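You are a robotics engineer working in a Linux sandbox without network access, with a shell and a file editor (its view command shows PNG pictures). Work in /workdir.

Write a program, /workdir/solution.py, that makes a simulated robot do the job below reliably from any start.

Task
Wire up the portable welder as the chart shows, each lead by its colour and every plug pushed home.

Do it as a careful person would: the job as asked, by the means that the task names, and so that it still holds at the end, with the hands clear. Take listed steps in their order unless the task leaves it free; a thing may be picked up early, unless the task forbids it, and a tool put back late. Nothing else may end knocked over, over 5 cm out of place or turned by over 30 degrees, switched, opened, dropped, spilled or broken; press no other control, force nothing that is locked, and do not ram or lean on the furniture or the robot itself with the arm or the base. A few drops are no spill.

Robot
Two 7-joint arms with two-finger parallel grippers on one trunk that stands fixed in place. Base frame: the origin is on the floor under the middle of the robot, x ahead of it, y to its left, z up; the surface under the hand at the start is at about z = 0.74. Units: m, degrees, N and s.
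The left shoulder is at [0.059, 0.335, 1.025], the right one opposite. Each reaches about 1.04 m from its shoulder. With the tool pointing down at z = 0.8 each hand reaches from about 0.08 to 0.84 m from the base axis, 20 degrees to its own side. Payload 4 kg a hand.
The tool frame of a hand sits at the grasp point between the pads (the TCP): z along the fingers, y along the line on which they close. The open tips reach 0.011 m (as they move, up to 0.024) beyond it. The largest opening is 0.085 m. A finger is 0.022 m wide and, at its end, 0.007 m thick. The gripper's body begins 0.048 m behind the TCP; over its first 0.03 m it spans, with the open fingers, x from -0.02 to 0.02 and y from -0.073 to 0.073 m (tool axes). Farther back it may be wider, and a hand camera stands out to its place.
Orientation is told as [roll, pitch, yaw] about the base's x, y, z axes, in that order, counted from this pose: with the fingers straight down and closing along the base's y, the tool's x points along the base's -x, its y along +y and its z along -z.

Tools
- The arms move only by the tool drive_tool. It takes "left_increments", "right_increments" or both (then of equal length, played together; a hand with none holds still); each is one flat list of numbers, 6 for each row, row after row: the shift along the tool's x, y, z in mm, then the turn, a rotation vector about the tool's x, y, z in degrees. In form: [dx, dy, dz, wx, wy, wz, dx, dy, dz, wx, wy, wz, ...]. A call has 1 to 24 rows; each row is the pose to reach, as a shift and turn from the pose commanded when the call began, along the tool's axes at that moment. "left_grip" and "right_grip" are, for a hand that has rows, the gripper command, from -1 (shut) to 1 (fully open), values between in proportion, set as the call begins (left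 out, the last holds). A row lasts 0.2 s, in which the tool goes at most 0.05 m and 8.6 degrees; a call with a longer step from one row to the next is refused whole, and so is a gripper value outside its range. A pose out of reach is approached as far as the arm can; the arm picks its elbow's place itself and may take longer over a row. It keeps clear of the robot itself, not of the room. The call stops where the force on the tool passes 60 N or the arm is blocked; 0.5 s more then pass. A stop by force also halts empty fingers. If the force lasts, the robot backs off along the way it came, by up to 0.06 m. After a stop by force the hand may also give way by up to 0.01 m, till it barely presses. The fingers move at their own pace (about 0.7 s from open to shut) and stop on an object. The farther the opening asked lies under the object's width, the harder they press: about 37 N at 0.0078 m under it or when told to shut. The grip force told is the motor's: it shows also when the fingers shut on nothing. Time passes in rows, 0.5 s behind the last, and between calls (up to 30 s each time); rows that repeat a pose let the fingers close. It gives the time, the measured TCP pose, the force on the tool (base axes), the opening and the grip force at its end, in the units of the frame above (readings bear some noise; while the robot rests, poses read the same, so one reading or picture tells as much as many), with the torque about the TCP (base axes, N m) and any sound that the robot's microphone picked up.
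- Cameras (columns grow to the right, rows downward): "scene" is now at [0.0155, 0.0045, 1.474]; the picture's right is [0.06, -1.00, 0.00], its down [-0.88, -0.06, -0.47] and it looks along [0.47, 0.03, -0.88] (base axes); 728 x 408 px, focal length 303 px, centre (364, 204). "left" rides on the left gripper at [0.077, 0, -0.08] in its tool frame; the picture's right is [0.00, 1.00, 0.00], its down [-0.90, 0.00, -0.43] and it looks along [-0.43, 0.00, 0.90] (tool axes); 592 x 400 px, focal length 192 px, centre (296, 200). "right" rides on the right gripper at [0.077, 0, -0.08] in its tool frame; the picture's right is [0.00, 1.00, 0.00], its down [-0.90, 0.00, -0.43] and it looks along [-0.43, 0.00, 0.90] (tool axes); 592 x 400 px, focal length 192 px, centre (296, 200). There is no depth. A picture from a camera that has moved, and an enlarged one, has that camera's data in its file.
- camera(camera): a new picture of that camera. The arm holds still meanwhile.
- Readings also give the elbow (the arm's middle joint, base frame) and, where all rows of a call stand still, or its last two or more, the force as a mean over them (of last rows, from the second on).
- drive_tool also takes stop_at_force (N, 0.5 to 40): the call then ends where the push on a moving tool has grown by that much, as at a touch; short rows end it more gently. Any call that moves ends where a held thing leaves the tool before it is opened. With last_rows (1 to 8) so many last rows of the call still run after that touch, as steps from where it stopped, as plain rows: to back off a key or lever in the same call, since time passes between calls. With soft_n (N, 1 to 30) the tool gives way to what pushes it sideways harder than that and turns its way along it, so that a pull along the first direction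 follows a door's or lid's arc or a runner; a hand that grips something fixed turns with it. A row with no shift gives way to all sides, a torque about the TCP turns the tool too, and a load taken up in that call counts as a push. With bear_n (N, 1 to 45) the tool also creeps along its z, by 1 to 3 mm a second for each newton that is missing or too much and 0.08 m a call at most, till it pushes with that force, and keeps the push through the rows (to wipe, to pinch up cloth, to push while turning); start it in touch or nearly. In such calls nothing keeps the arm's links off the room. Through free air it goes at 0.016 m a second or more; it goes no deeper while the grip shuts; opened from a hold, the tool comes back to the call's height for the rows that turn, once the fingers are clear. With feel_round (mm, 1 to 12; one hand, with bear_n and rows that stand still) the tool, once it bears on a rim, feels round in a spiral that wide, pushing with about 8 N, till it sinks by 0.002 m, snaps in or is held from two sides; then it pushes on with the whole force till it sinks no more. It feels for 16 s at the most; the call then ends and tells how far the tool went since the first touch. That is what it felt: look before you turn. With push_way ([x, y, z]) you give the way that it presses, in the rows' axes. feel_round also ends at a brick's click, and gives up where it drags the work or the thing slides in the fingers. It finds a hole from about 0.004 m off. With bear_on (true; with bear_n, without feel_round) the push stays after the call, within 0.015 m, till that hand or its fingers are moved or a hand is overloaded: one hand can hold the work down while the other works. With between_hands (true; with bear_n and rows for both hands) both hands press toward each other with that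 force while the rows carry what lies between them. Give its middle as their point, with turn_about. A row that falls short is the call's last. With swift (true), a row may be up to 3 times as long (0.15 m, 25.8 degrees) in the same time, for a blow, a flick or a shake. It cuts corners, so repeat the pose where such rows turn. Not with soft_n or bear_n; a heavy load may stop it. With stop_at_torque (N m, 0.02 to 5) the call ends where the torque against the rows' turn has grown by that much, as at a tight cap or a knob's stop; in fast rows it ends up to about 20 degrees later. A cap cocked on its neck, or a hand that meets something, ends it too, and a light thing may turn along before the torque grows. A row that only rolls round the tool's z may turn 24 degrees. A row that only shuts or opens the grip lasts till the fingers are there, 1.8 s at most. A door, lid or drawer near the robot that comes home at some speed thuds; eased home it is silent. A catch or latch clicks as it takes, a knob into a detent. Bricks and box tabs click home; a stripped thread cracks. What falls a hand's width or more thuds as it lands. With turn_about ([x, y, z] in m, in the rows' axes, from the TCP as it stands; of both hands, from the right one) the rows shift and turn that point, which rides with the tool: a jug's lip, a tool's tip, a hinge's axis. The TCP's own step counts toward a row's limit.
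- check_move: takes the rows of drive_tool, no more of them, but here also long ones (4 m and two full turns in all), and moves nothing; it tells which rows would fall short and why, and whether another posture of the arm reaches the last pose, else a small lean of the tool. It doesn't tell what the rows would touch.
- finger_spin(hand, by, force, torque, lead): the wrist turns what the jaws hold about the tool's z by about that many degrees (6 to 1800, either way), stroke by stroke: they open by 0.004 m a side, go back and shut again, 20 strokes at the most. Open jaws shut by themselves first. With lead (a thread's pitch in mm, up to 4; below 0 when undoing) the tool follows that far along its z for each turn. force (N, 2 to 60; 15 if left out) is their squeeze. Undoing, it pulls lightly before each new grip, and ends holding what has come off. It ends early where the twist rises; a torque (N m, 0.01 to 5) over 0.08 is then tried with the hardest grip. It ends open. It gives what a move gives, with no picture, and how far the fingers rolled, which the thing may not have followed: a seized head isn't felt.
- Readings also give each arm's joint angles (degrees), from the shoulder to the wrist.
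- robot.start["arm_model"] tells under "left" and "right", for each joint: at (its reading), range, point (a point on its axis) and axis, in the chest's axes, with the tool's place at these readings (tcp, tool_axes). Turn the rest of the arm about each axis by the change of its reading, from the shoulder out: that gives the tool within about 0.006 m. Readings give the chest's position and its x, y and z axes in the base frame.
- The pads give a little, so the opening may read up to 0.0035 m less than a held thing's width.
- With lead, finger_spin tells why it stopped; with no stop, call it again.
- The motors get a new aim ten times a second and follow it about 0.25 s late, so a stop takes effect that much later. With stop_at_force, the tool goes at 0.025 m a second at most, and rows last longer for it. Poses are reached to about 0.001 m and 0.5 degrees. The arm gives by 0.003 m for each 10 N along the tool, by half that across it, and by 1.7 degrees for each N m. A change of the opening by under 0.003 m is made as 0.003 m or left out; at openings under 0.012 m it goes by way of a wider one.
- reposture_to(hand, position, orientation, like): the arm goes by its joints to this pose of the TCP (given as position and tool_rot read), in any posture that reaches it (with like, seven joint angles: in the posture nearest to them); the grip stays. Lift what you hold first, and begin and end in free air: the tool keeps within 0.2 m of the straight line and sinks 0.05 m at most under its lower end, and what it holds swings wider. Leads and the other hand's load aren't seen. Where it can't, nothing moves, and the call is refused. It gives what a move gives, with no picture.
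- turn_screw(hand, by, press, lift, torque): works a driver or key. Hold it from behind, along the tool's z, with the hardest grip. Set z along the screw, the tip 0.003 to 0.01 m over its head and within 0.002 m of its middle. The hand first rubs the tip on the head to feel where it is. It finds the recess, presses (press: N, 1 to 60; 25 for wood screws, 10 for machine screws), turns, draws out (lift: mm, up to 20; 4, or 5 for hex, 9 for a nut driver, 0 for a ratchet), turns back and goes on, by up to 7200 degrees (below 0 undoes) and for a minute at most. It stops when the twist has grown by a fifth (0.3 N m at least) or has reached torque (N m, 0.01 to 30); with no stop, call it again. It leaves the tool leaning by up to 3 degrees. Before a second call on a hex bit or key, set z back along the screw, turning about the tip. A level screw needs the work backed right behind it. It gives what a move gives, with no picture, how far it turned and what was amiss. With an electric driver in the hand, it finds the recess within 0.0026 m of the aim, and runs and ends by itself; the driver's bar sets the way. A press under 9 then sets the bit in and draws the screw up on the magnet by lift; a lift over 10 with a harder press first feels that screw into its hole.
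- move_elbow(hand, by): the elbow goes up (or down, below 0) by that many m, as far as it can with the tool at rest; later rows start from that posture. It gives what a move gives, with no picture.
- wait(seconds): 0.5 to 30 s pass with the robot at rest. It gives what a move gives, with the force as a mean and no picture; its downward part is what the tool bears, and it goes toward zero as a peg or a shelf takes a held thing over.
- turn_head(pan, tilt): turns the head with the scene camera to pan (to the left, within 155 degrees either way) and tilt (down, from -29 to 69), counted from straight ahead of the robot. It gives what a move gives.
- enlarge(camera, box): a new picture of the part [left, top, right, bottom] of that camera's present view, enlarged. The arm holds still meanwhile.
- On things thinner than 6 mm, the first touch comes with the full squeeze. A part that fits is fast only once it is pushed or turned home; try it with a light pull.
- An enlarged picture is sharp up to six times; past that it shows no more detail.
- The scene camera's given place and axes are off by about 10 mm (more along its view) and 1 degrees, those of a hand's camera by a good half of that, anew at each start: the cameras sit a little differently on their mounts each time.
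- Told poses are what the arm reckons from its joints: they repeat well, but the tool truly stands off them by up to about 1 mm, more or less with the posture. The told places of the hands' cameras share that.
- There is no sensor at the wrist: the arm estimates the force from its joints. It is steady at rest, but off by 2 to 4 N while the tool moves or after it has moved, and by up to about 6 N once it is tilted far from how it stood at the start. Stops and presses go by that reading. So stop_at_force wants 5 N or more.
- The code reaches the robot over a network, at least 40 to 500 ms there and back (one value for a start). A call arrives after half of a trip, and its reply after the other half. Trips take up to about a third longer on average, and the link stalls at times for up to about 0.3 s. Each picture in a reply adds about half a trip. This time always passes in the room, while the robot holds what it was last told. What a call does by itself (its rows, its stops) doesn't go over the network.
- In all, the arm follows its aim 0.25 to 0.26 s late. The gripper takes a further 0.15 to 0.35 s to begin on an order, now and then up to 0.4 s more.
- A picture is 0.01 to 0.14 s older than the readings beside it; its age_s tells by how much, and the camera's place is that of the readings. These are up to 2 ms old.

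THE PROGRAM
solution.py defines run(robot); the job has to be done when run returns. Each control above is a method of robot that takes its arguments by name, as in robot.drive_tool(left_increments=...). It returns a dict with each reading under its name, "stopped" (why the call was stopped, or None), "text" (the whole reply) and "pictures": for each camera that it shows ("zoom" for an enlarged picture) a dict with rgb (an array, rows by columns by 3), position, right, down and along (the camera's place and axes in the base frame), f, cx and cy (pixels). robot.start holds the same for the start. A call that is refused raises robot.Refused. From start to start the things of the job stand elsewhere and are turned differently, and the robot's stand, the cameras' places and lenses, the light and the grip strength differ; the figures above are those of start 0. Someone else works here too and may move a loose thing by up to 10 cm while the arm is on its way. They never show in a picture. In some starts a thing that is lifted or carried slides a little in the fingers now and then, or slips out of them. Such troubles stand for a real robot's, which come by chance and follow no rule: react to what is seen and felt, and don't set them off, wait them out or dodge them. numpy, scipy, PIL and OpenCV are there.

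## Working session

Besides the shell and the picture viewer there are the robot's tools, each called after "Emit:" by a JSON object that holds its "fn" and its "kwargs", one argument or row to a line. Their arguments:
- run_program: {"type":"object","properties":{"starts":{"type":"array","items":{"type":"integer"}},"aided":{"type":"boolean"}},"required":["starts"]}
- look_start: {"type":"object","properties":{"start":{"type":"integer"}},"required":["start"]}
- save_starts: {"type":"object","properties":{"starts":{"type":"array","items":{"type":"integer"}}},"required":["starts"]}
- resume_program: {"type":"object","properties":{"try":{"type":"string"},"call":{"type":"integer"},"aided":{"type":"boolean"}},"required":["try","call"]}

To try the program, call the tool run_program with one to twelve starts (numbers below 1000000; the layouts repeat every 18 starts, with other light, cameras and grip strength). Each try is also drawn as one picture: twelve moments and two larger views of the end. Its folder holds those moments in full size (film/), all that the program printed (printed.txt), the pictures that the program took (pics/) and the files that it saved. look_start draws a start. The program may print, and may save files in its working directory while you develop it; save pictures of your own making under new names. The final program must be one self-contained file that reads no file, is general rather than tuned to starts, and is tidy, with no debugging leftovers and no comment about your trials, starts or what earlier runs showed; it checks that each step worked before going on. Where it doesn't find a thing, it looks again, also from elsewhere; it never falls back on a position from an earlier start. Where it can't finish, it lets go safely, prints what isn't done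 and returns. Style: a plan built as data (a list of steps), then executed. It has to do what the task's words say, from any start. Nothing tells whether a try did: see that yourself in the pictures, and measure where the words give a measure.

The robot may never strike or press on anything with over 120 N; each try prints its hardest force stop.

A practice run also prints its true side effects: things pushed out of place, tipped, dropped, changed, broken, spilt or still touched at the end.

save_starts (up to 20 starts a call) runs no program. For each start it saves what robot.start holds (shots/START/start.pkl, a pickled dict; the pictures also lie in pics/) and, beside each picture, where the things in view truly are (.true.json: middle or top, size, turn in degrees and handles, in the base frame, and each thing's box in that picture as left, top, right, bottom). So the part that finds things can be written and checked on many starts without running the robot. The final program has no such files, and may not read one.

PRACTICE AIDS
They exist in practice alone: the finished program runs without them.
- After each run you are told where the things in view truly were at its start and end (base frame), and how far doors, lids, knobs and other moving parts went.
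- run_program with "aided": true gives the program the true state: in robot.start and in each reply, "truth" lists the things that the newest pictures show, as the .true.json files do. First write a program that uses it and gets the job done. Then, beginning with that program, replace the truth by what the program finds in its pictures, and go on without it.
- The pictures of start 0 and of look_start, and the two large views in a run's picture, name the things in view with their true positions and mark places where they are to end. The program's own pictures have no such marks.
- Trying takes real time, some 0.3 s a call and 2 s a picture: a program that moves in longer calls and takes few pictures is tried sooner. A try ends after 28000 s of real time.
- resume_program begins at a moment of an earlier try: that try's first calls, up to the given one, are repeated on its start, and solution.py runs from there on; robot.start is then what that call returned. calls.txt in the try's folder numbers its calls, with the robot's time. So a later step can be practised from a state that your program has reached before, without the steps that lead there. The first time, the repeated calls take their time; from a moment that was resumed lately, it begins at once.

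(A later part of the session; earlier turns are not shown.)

View /workdir/v/a.png

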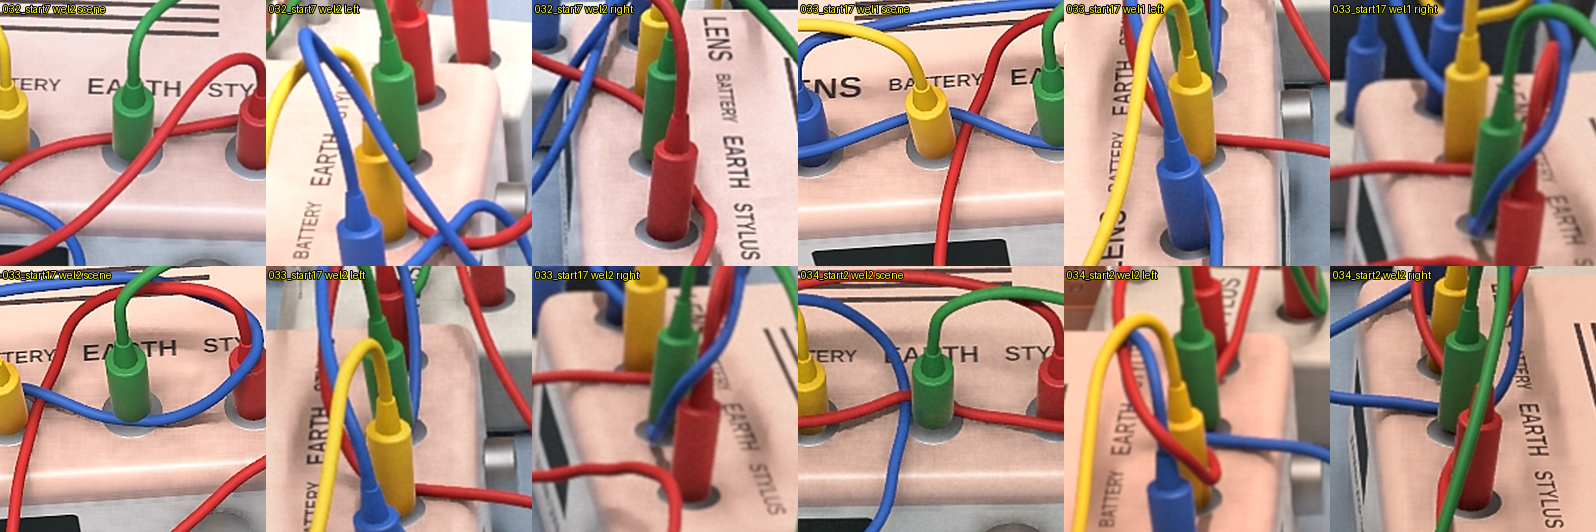

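```bash
cd /workdir/dev; ls; wc -l p1.py p2.py p2c.py p2b.py p3.py p4.py p5.py dbg.py; cat mk.sh; cat p5.py
```

```text
base.py
cal0.pkl
conv.py
dbg.py
e1.py
e2.py
e3.py
e4.py
e5.py
g1.py
kin.py
lg.py
lib.py
lv.py
map1.py
map2.py
mk.sh
mont.py
mv.py
off.py
old3
old4
old5
old6
p1.py
p2.py
p2b.py
p2c.py
p3.py
p4.py
p5.py
res.py
sh.py
sv.py
t1.py
t10.py
t11.py
t12.py
t13.py
t14.py
t15.py
t16.py
t17.py
t18.py
t19.py
t2.py
t20.py
t21.py
t22.py
t23.py
t24.py
t25.py
t26.py
t27.py
t28.py
t29.py
t3.py
t30.py
t31.py
t32.py
t33.py
t34.py
t35.py
t36.py
t37.py
t38.py
t39.py
t4.py
t40.py
t41.py
t5.py
t6.py
t7.py
t8.py
t9.py
tr.py
vis.py
x1.py
x2.py
x3.py
x4.py
x5.py
  338 p1.py
  232 p2.py
   39 p2c.py
  186 p2b.py
  128 p3.py
  305 p4.py
  450 p5.py
   53 dbg.py
 1731 total
cd /workdir/dev; cat p1.py p2.py p2c.py p2b.py p3.py p4.py p5.py > lib.py; cat lib.py dbg.py > ../solution.py; python3 -c "import ast;ast.parse(open('../solution.py').read())"


# ---------------------------------------------------------------- the job

class Job:
    """The steps of the plan. Each raises Trouble if it can't confirm its result."""

    def __init__(self, robot):
        self.rig = Rig(robot)
        self.arms = list(self.rig.arms.values())
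        self.bench, self.chart, self.views = None, None, []

    # -- getting ready

    def park(self, arm):
        """Put the open hand aside, where its camera looks along the row of devices."""
        pose = (np.array([0.36, 0.50 * arm.side, 1.08]), tool_axes(90 * arm.side, -10))
        if self.bench:
            self.withdraw(arm)
            if arm.pose[0][2] < self.bench.table + CLEAR - 0.1:
                raise Trouble(f"the {arm.name} hand can't rise from the bench")
        if not (arm.is_at(pose) or arm.reposture(pose, PARKED)):
            arm.move((np.array([0.38, 0.15 * arm.side, 1.10]), turn(upright(arm.pose[1][:, 2])) @ arm.pose[1]))
            if not arm.reposture(pose, PARKED):
                arm.go(pose)
        if arm.reading("gripper_width") < 0.08:
            arm.move(opening=0.085)

    def clear_the_view(self):
        for arm in self.arms:
            position, axes = arm.pose
            arm.move((np.array([0.38, arm.side * max(0.3, arm.side * position[1]), 1.10]), axes))
        for arm in self.arms:
            self.park(arm)
        self.rig.turn_head(pan=0, tilt=57)

    def find_welder(self):
        for x, y in product((0.48, 0.68, 0.3), (0, 0.25, -0.25)):
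            guess = np.array([x, y, ROUGH_TABLE + SOCKET_HEIGHT["welder"]])
            row = socket_row(find_sockets(self.rig.look("scene", guess, 900), guess, 0.2, 0.3))
            if row is not None:
                return row
        raise Trouble("the welder's sockets are not to be seen")

    def measure_bench(self):
        """Look at the sockets with all cameras, and fit the cameras' mounts and the sockets' places together."""
        row = self.find_welder()
        middle = row.mean(0)
        views = [self.rig.look("scene", middle + [0, y, -0.03], 900) for y in (0.15, -0.15)]
        for arm in self.arms:
            views.append(self.rig.look(arm.name, middle + [0, 0.1 * arm.side, -0.03], 450))
            for offset, azimuth, tilt in CALIBRATION_POSES:
                pose = (middle + offset, tool_axes(azimuth * arm.side, tilt))
                if arm.can_go(pose):
                    arm.go(pose)
                    views.append(self.rig.look(arm.name, middle, 260))
            arm.move((middle + [-0.13, 0.1 * arm.side, 0.25], tool_axes(0)))
            self.park(arm)
        rows = [(view, socket_row(find_sockets(view, middle, 0.06, 0.10))) for view in views]
        sightings = [(view, i, view.project(seen[i])) for view, seen in rows if seen is not None for i in range(4)]
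        if any(sum(view.camera == hand for view, _, _ in sightings) < 12 for hand in HANDS):
            raise Trouble("a hand's camera did not see the welder's sockets")
        row, _ = adjust(self.rig.mounts, row, sightings)
        table = row[:, 2].mean() - SOCKET_HEIGHT["welder"]
        devices = name_devices(device_sockets(views, row, table), table)
        if len(devices) < len(PIN_L):
            raise Trouble(f"no socket found on the {', '.join(set(PIN_L) - set(devices))}")
        sightings += [(view, 4 + k, pixel) for k, (_, group) in enumerate(devices.values()) for view, pixel in group]
        places, misses = adjust(self.rig.mounts, np.r_[row, [place for place, _ in devices.values()]], sightings)
        if np.median(misses) > 0.0015:
            raise Trouble("the pictures of the sockets do not agree")
        sockets = dict(zip([("welder", i) for i in range(4)] + [(device, 0) for device in devices], places))
        yaws = {"welder": row_yaw(places[:4])}
        yaws.update({device: device_yaw(views, device, sockets[device, 0], yaws["welder"]) for device in devices})
        self.bench = Bench(np.median([p[2] - SOCKET_HEIGHT[name] for (name, _), p in sockets.items()]), sockets, yaws)
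        note("bench", table=self.bench.table, miss=1000 * np.median(misses), sockets=places[[0, 3, 4, 5, 6, 7], :2].ravel())

    def read_chart(self):
        behind = self.bench.middle("welder") + 0.27 * level(self.bench.yaws["welder"]) + 0.09 * UP
        for aside, focal in ((0, 800), (0, 600), (0.12, 800), (-0.12, 800)):
            self.chart = read_chart(self.rig.look("scene", behind + [0, aside, 0], focal))
            if self.chart:
                note("chart", chart=self.chart)
                return
        raise Trouble("the chart can't be read")

    def survey(self, closer=None):
        """Look over the bench from the head, from both parked hands and, with closer, from that arm's hand nearby."""
        bench = self.bench
        for arm in self.arms:
            self.park(arm)
        middle = bench.middle("welder") + [-0.08, 0, -0.05]
        views = [self.rig.look("scene", middle, 640)]
        views += [self.rig.look(arm.name, middle + [0, 0.1 * arm.side, 0], 420) for arm in self.arms]
        if closer:
            for aside in (0.15, -0.05):
                closer.move((middle + [-0.12, aside * closer.side, 0.27], tool_axes(20 * closer.side, 35)))
                views.append(self.rig.look(closer.name, middle + [0, aside * closer.side, 0], 260))
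            self.park(closer)
        for device in BLOCKS:
            before = bench.middle(device), bench.yaws[device]
            if find_again(views, bench, device):
                note("moved " + device, by=1000 * (bench.middle(device) - before[0]), yaw=np.degrees(bench.yaws[device] - before[1]))
                pass
        for socket in [socket for socket in bench.filled if has_come_out(views, bench, socket)]:
            note("out", socket=socket)
            del bench.filled[socket]
        bench.loose = []
        for colour in HUE:
            plugs = [bench.seated(socket, colour) for socket, owner in bench.filled.items() if owner == colour]
            loose = find_plugs(views, colour, bench.table, plugs) if len(plugs) < 2 else []
            bench.loose += loose
            bench.cords[colour] = [trace_cord(views, plug, bench.table) for plug in plugs + loose]
        self.views = views

    def lead_order(self):
        """The leads' colours: one that lies on another comes before it, else the one nearer to the devices."""
        cords, order = self.bench.cords, []
        rest = sorted(HUE, key=lambda colour: np.mean(self.bench.device_room(finely(cords[colour]))) if cords[colour] else 1)
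        while rest:
            order.append(min(rest, key=lambda lower: sum(lies_on(self.views[0], cords, upper, lower) for upper in rest if upper != lower)))
            rest.remove(order[-1])
        note("order", order=order)
        return order

    def wiring_plan(self):
        """The steps that connect the leads.

        A lead between two close sockets throws its slack over the welder, where it would get under
        the plugs that follow. So its device's end goes in first and its welder's end last.
        """
        leads = {colour: self.sockets_of(colour) for colour in self.lead_order()}
        slack = [colour for colour, (a, b) in leads.items() if np.linalg.norm(self.bench.sockets[a] - self.bench.sockets[b]) < 0.42 * CORD_L]
        return ([("connect", colour, leads[colour][1:]) for colour in slack]
                + [("connect", colour, leads[colour]) for colour in leads if colour not in slack]
                + [("connect", colour, leads[colour]) for colour in sorted(slack, key=lambda c: -PIN_L[self.chart[c][1]])])

    # -- one lead

    def sockets_of(self, colour):
        number, device = self.chart[colour]
        return [("welder", number), (device, 0)]

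    def connect(self, colour, wanted):
        """Put the lead's plugs into those sockets, looking over the bench after each move."""
        closer = None
        for attempt in range(ATTEMPTS + 1):
            if closer or not self.views:
                self.survey(closer)
            sockets = [socket for socket in wanted if socket not in self.bench.filled]
            if not sockets:
                return
            if attempt < ATTEMPTS:
                closer = None
                try:
                    self.follow(self.choose_route(colour, sockets, attempt))
                except Trouble as trouble:
                    print(f"{colour} lead: {trouble}")
                    closer = self.arms[attempt % 2] if self.views else None
        raise Trouble(f"the {colour} lead is not connected after {ATTEMPTS} attempts")

    def choose_route(self, colour, sockets, attempt):
        """Pick a plug, a grasp and an arm, and bring that arm to the start of a route that it can follow.

        A plug stuck close to a device is pulled into the open while the lead's other end is still free.
        """
        plugs = [plug for plug in self.bench.loose if plug.colour == colour]
        note("plugs " + colour, **{f"p{i}": np.r_[p.centre, p.way, self.bench.device_room(p.centre)] for i, p in enumerate(plugs)})
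        if not plugs:
            raise Trouble("no loose plug is to be seen")
        routes = plugging_routes(self.arms, self.bench, plugs, sockets, PIN_L[self.chart[colour][1]])
        easy = [route for route in routes if route.grasp.cost < 3 + attempt / 2]
        stuck = [plug for plug in plugs if len(plugs) == 2 and attempt < 3 and self.bench.device_room(plug.centre) < 0.06
                 and not any(route.grasp.plug is plug for route in easy)]
        route = (self.enter(fetching_routes(self.arms, self.bench, stuck)) or self.enter(easy)
                 or self.enter(routes + fetching_routes(self.arms, self.bench, plugs)))
        if not route:
            raise Trouble("no way found to take a plug")
        return route

    def enter(self, routes):
        """The cheapest of the routes that its arm, once at the entry, can follow; None if many have failed."""
        tried = []
        for route in sorted(routes, key=lambda route: route.cost):
            arm = route.arm
            if len(tried) < 16 and sum(arm is a and np.abs(route.posture - q).max() < rad(10) for a, q in tried) < 3:
                tried.append((arm, route.posture))
                for other in self.arms:
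                    if other is not arm:
                        self.park(other)
                if arm.reposture(route.entry, route.posture) and arm.can_go(*route.picking, *route.carrying):
                    note("route", arm=arm.name, socket=route.socket, style=np.array(route.grasp.style), s=route.grasp.length, at=route.grasp.piece.centre, gcost=route.grasp.cost, cost=route.cost, tried=len(tried))
                    return route
        return None

    def follow(self, route):
        views, self.views = self.views, []
        try:
            route.arm.go(backed_off(route.grasp.pose, 0.06), opening=route.grasp.opening)
            if route.socket:
                self.plug_in(route.arm, self.look_closely(route.arm, route.grasp, views), route.socket)
            else:
                self.fetch(route.arm, route.grasp, route.carrying)
        except Trouble:
            self.bench.failures.append(route.grasp.piece.centre)
            raise
        finally:
            self.withdraw(route.arm)

    def fetch(self, arm, grasp, poses):
        """Pull a plug that can't be taken well, by its body or its cord, to a better place."""
        close = self.rig.look(arm.name, grasp.piece.centre, 400)
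        note("pinch", show=(close, grasp.piece), goal=poses[-1][0])
        if close.coloured(grasp.piece.centre + 0.003 * np.vstack([np.eye(3), -np.eye(3)]), grasp.plug.colour).max() < 0.5:
            raise Trouble("it is not where it was seen")
        self.shut_on(arm, grasp)
        stopped = arm.move(*poses[:-1], step=0.012, swing=6)
        arm.move(poses[-1], step=0.004, stop_at_force=8)
        note("fetched", stopped=stopped, width=1000 * arm.reading("gripper_width"), F=arm.reading("ft_force"))
        arm.move(opening=0.03)
        arm.move(backed_off(arm.pose, 0.04), step=0.015)

    def plug_in(self, arm, grasp, socket):
        pin = PIN_L[self.chart[grasp.plug.colour][1]]
        held = self.take(arm, grasp)
        try:
            arm.go(raised(arm.pose, LIFT), step=0.02)
            for _ in range(3):
                held = self.carry(arm, held, socket, pin)
                if self.find_socket(arm, held, socket, pin) and self.push_in(arm, held, socket, pin):
                    return
            raise Trouble("the pin does not find the hole")
        except Trouble:
            self.put_back(arm, grasp)
            raise

    def look_closely(self, arm, grasp, views):
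        """The grasp, set by a look at the plug from the hand that hovers over it."""
        close = self.rig.look(arm.name, grasp.plug.centre, 700)
        plug, shares = fit_plug([close] + views, grasp.plug, spread=(np.eye(3) / 0.003, np.eye(3) / 0.15))
        ahead, reverse = resemblance(close, plug.colour, np.tile(plug.centre, (2, 1)), np.array([plug.way, -plug.way]))
        note("close", moved=1000 * (plug.centre - grasp.plug.centre), way=plug.way, shares=shares, ahead=ahead, reverse=reverse, show=(close, plug))
        if shares[0] < 0.5 or ahead < max(0.5, reverse):
            raise Trouble("the plug is not where it was seen")
        self.bench.loose = [plug if other is grasp.plug else other for other in self.bench.loose]
        grasps = [g for g in grasps_for(self.bench, plug) if g.pose[1][:, 2] @ grasp.pose[1][:, 2] > 0.9]
        if not grasps:
            raise Trouble("the fingers have no room round the plug")
        return min(grasps, key=lambda g: g.cost - 0.3 * (g.style == grasp.style))

    def shut_on(self, arm, grasp):
        """Go down to the grasp, feeling for the table, and shut the fingers. Gives the tool's pose."""
        arm.go(backed_off(grasp.pose, 0.03), opening=grasp.opening)
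        free = arm.reading("ft_force")
        stopped = arm.move(raised(grasp.pose, -0.002 * grasp.to_table), step=0.004, stop_at_force=8)
        push, short = arm.reading("ft_force") - free, arm.pose[0] - grasp.pose[0]
        note("touch", short=1000 * short, F=push, stopped=bool(stopped))
        if short[2] > 0.0025:
            raise Trouble("the fingers met something on their way down")
        if stopped or push[2] > 2:
            arm.shift(UP * (0.0007 + 0.0003 * max(push[2], 0)))
        pose = arm.pose
        arm.move(opening=0.0)
        note("grip", style=grasp.style, width=1000 * arm.reading("gripper_width"), force=arm.reading("grasp_force"))
        return pose

    def take(self, arm, grasp):
        """Grip the plug. Gives its pose in the tool frame."""
        held = grasp.plug.seen_from(self.shut_on(arm, grasp))
        if not arm.holds_plug:
            arm.move(opening=grasp.opening)
            raise Trouble("the fingers did not shut cleanly on the plug")
        self.bench.loose = [plug for plug in self.bench.loose if plug.colour != held.colour]
        return Plug(held.colour, held.centre * [1, 0, 1], unit(held.way * [1, 0, 1]))

    def look_in_hand(self, arm, held, pin):
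        """Where the plug now sits between the pads."""
        if not arm.holds_plug:
            raise Trouble("the plug has left the fingers")
        view = self.rig.look(arm.name, held.carried_to(arm.pose).at(pin / 2 - 0.005), 820)
        pose = arm.pose_in(view)
        new, support = fit_held(view, pose, held, pin)
        note("held", at=1000 * new.centre, by=1000 * (new.centre - held.centre), slant=np.degrees(np.arctan2(-new.way[0], new.way[2])), wy=new.way[1], support=support, show=(view, new.carried_to(pose)))
        if support < 0.33:
            raise Trouble("the plug can't be made out in the fingers")
        return new

    def carry(self, arm, held, socket, pin):
        """Bring the lifted plug, pin down, to a lookout beside the socket. Gives its pose in the fingers."""
        held = self.look_in_hand(arm, held, pin)
        options = carry_options(self.bench, arm.pose, held, socket, pin)
        strains = strain(arm, self.bench, np.tile(arm.joints, (len(options), 1)), [o[1] for o in options]) if options else []
        for _, poses in sorted(((min(more, 9) + cost, poses) for more, (cost, poses) in zip(strains, options)), key=lambda o: o[0]):
            if arm.can_go(*poses[1:]):
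                arm.go(*poses[1:-3], step=0.025)
                note("carried", q=np.degrees(arm.joints), F=arm.reading("ft_force"))
                return self.look_in_hand(arm, held, pin)
        raise Trouble("the arm can't bring the plug to its socket")

    def find_socket(self, arm, held, socket, pin):
        """Sight the socket from the lookout, and again between the fingers from above it: the two lines cross in it.

        Gives False if its device turns out to stand somewhere else.
        """
        known = self.bench.sockets[socket]
        view = self.rig.look(arm.name, known, 900)
        found = ring_centre(view, known)
        note("socket", off=None if found is None else 1000 * (found - known), show=(view, None))
        if found is not None and np.linalg.norm(found - known) < 0.004:
            self.bench.sockets[socket] = found
        else:
            views = [self.rig.look(camera, known, 700 if camera == "scene" else 330) for camera in self.rig.mounts]
            if find_again(views + [view], self.bench, socket[0]):
                note("moved " + socket[0], by=1000 * (self.bench.sockets[socket] - known))
                return False
        arm.go(*closing_poses(held, arm.pose, self.over_socket(arm, held, socket, pin + 0.018)), step=0.015)
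        above = self.rig.look(arm.name, self.bench.sockets[socket], 900)
        pixel = view.project(self.bench.sockets[socket])
        for height in known[2] + np.array([0, 0.002, -0.002, 0.004, -0.004]):
            hole = ring_centre(above, view.at_height(pixel, height), (HOLE,))
            if hole is not None:
                place, miss = nearest_point([view.ray(pixel), above.ray(above.project(hole))])
                note("hole", off=1000 * (place - known), miss=1000 * miss, show=(above, None))
                height = np.clip(place[2], known[2] - 0.0015, known[2] + 0.0015) if miss < 0.0006 else known[2]
                self.bench.sockets[socket] = above.at_height(above.project(hole), height)
                break
        else:
            note("nohole", show=(above, None))
            pass
        return True

    def over_socket(self, arm, held, socket, height):
        """The pose in which the plug stands upright with its body that high over the socket."""
        axes = turn(upright(arm.pose[1] @ held.way)) @ arm.pose[1]
        return holding(held, self.bench.sockets[socket] + UP * (BODY_L / 2 + height), axes)

    def line_up(self, arm, held, socket, pin):
        """Bring the pin's tip just over the hole. Gives the plug's pose in the fingers."""
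        for _ in range(3):
            held = self.look_in_hand(arm, held, pin)
            before = held.carried_to(arm.pose)
            arm.go(self.over_socket(arm, held, socket, pin + 0.004), step=0.006)
            if np.linalg.norm((before.at(BODY_L / 2 + pin) - self.bench.sockets[socket])[:2]) < 0.004 and before.way[2] < -0.997:
                break
        return held

    def press(self, arm, tip, force, **options):
        """Bear straight down, yielding about the pin's tip (in the tool frame)."""
        before = arm.pose
        stopped = arm.move(push_way=(-UP @ arm.pose[1]).tolist(), turn_about=tip.tolist(), bear_n=force, **options)
        note("press", n=force, heard=self.rig.heard.split(), went=1000 * (arm.pose[0] - before[0]), F=arm.reading("ft_force"), st=(stopped or "")[28:70])

    def press_firmly(self, arm, tip, force):
        """Press, and ease off again so that the hand is left where it has got to."""
        self.press(arm, tip, force, soft_n=3, rest=10)
        self.press(arm, tip, 2, soft_n=3, rest=6)

    def push_in(self, arm, held, socket, pin):
        """Push the plug home and let it go. Gives False, with the plug lifted clear, if the pin missed the hole."""
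        held = self.line_up(arm, held, socket, pin)
        tip, self.rig.heard = held.at(BODY_L / 2 + pin), ""
        self.press(arm, tip, PUSH, feel_round=4)
        if not self.rig.snapped:
            self.press_firmly(arm, tip, PUSH)
        if not self.rig.snapped:
            with suppress(Trouble):
                held = self.look_in_hand(arm, held, pin)
            if held.carried_to(arm.pose).at(BODY_L / 2 + pin)[2] > self.bench.sockets[socket][2] - 0.003:
                arm.go(raised(arm.pose, 0.04), step=0.01)
                return False
        self.bench.filled[socket] = held.colour
        self.press_shoulder(arm, socket, pin)
        if not self.rig.snapped:
            self.bench.proud.add(socket)
        arm.move(backed_off(arm.pose, 0.04), step=0.015)
        return True

    def press_shoulder(self, arm, socket, pin):
        """Shut the fingers on the boot and push on the back of the plug's body, where they can't slip."""
        place = self.bench.sockets[socket]
        arm.move(opening=0.024)
        for proud in (0.005, 0.011, 0.018, 0.026):
            axes = arm.pose[1]
            corner = place + UP * (BODY_L + proud) + 0.005 * unit(axes[:, 2] * [1, 1, 0])
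            arm.move((corner - axes @ [-PAD_HALF, 0, PAD_END], axes), step=0.01)
            arm.move(opening=0.0)
            note("boot", proud=1000 * proud, width=1000 * arm.reading("gripper_width"))
            if arm.reading("gripper_width") < 0.0095:
                tip = (place - UP * pin - arm.pose[0]) @ arm.pose[1]
                self.press_firmly(arm, tip, PUSH + 8)
                if not self.rig.snapped:
                    self.press(arm, tip, PUSH + 18, soft_n=3, rest=10)
                    for _ in range(4):
                        if not self.rig.snapped and arm.reading("ft_force")[2] < 52:
                            arm.shift(-0.001 * UP, rest=4)
                            note("harder", F=arm.reading("ft_force"), heard=self.rig.heard.split())
                    self.press(arm, tip, 2, soft_n=3, rest=6)
                note("seated", top=1000 * ((arm.pose[0] + arm.pose[1] @ [-PAD_HALF, 0, PAD_END])[2] - place[2] - BODY_L), width=1000 * arm.reading("gripper_width"))
                arm.move(opening=0.024)
                return
            arm.move(opening=0.024)

    def put_back(self, arm, grasp):
        """Lay a plug that is still in the fingers down where it was taken."""
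        if arm.holds_plug:
            arm.shift(UP * np.clip(self.bench.table + 0.16 - arm.pose[0][2], 0, 0.06))
            arm.move(raised(grasp.pose, LIFT), step=0.025)
            arm.move(raised(grasp.pose, 0.03))
            arm.move(raised(grasp.pose, 0.001), step=0.004, stop_at_force=8)
        arm.move(opening=0.03)

    def withdraw(self, arm):
        """Take the empty hand up, out from among the cords; first back, where the trunk leaves room for that."""
        for back, tipped in product((0.02, 0.0), (0.5, 1.0, 0.0)):
            position, axes = backed_off(arm.pose, back)
            poses = (position, axes), (np.r_[position[:2], self.bench.table + CLEAR], turn(tipped * upright(axes[:, 2])) @ axes)
            if arm.pose[0][2] < self.bench.table + CLEAR - 0.04 and (arm.can_go(*poses) or not back):
                arm.move(*poses, step=0.025)

    def left_undone(self):
        if not self.chart:
            return ["no lead is connected"]
        return [f"the {colour} plug is not {'home ' * (socket in self.bench.proud)}in the {socket[0]}'s socket"
                for colour in self.chart for socket in self.sockets_of(colour)
                if socket not in self.bench.filled or socket in self.bench.proud]


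def execute(job, plan):
    """Carry out the steps in order, each up to three times. Tells whether all of them worked."""
    for name, *arguments in plan:
        for _ in range(3):
            try:
                getattr(job, name)(*arguments)
                break
            except Trouble as trouble:
                print(f"{name}: {trouble}")
        else:
            return False
    return True


def run(robot):
    job = Job(robot)
    if execute(job, [("clear_the_view",), ("measure_bench",), ("read_chart",), ("survey",)]):
        for _, colour, sockets in job.wiring_plan() * 2:
            try:
                job.connect(colour, sockets)
            except Trouble as trouble:
                print(trouble)
    print("Not done: " + "; ".join(job.left_undone()) if job.left_undone() else "Done: all plugs are home.")
```

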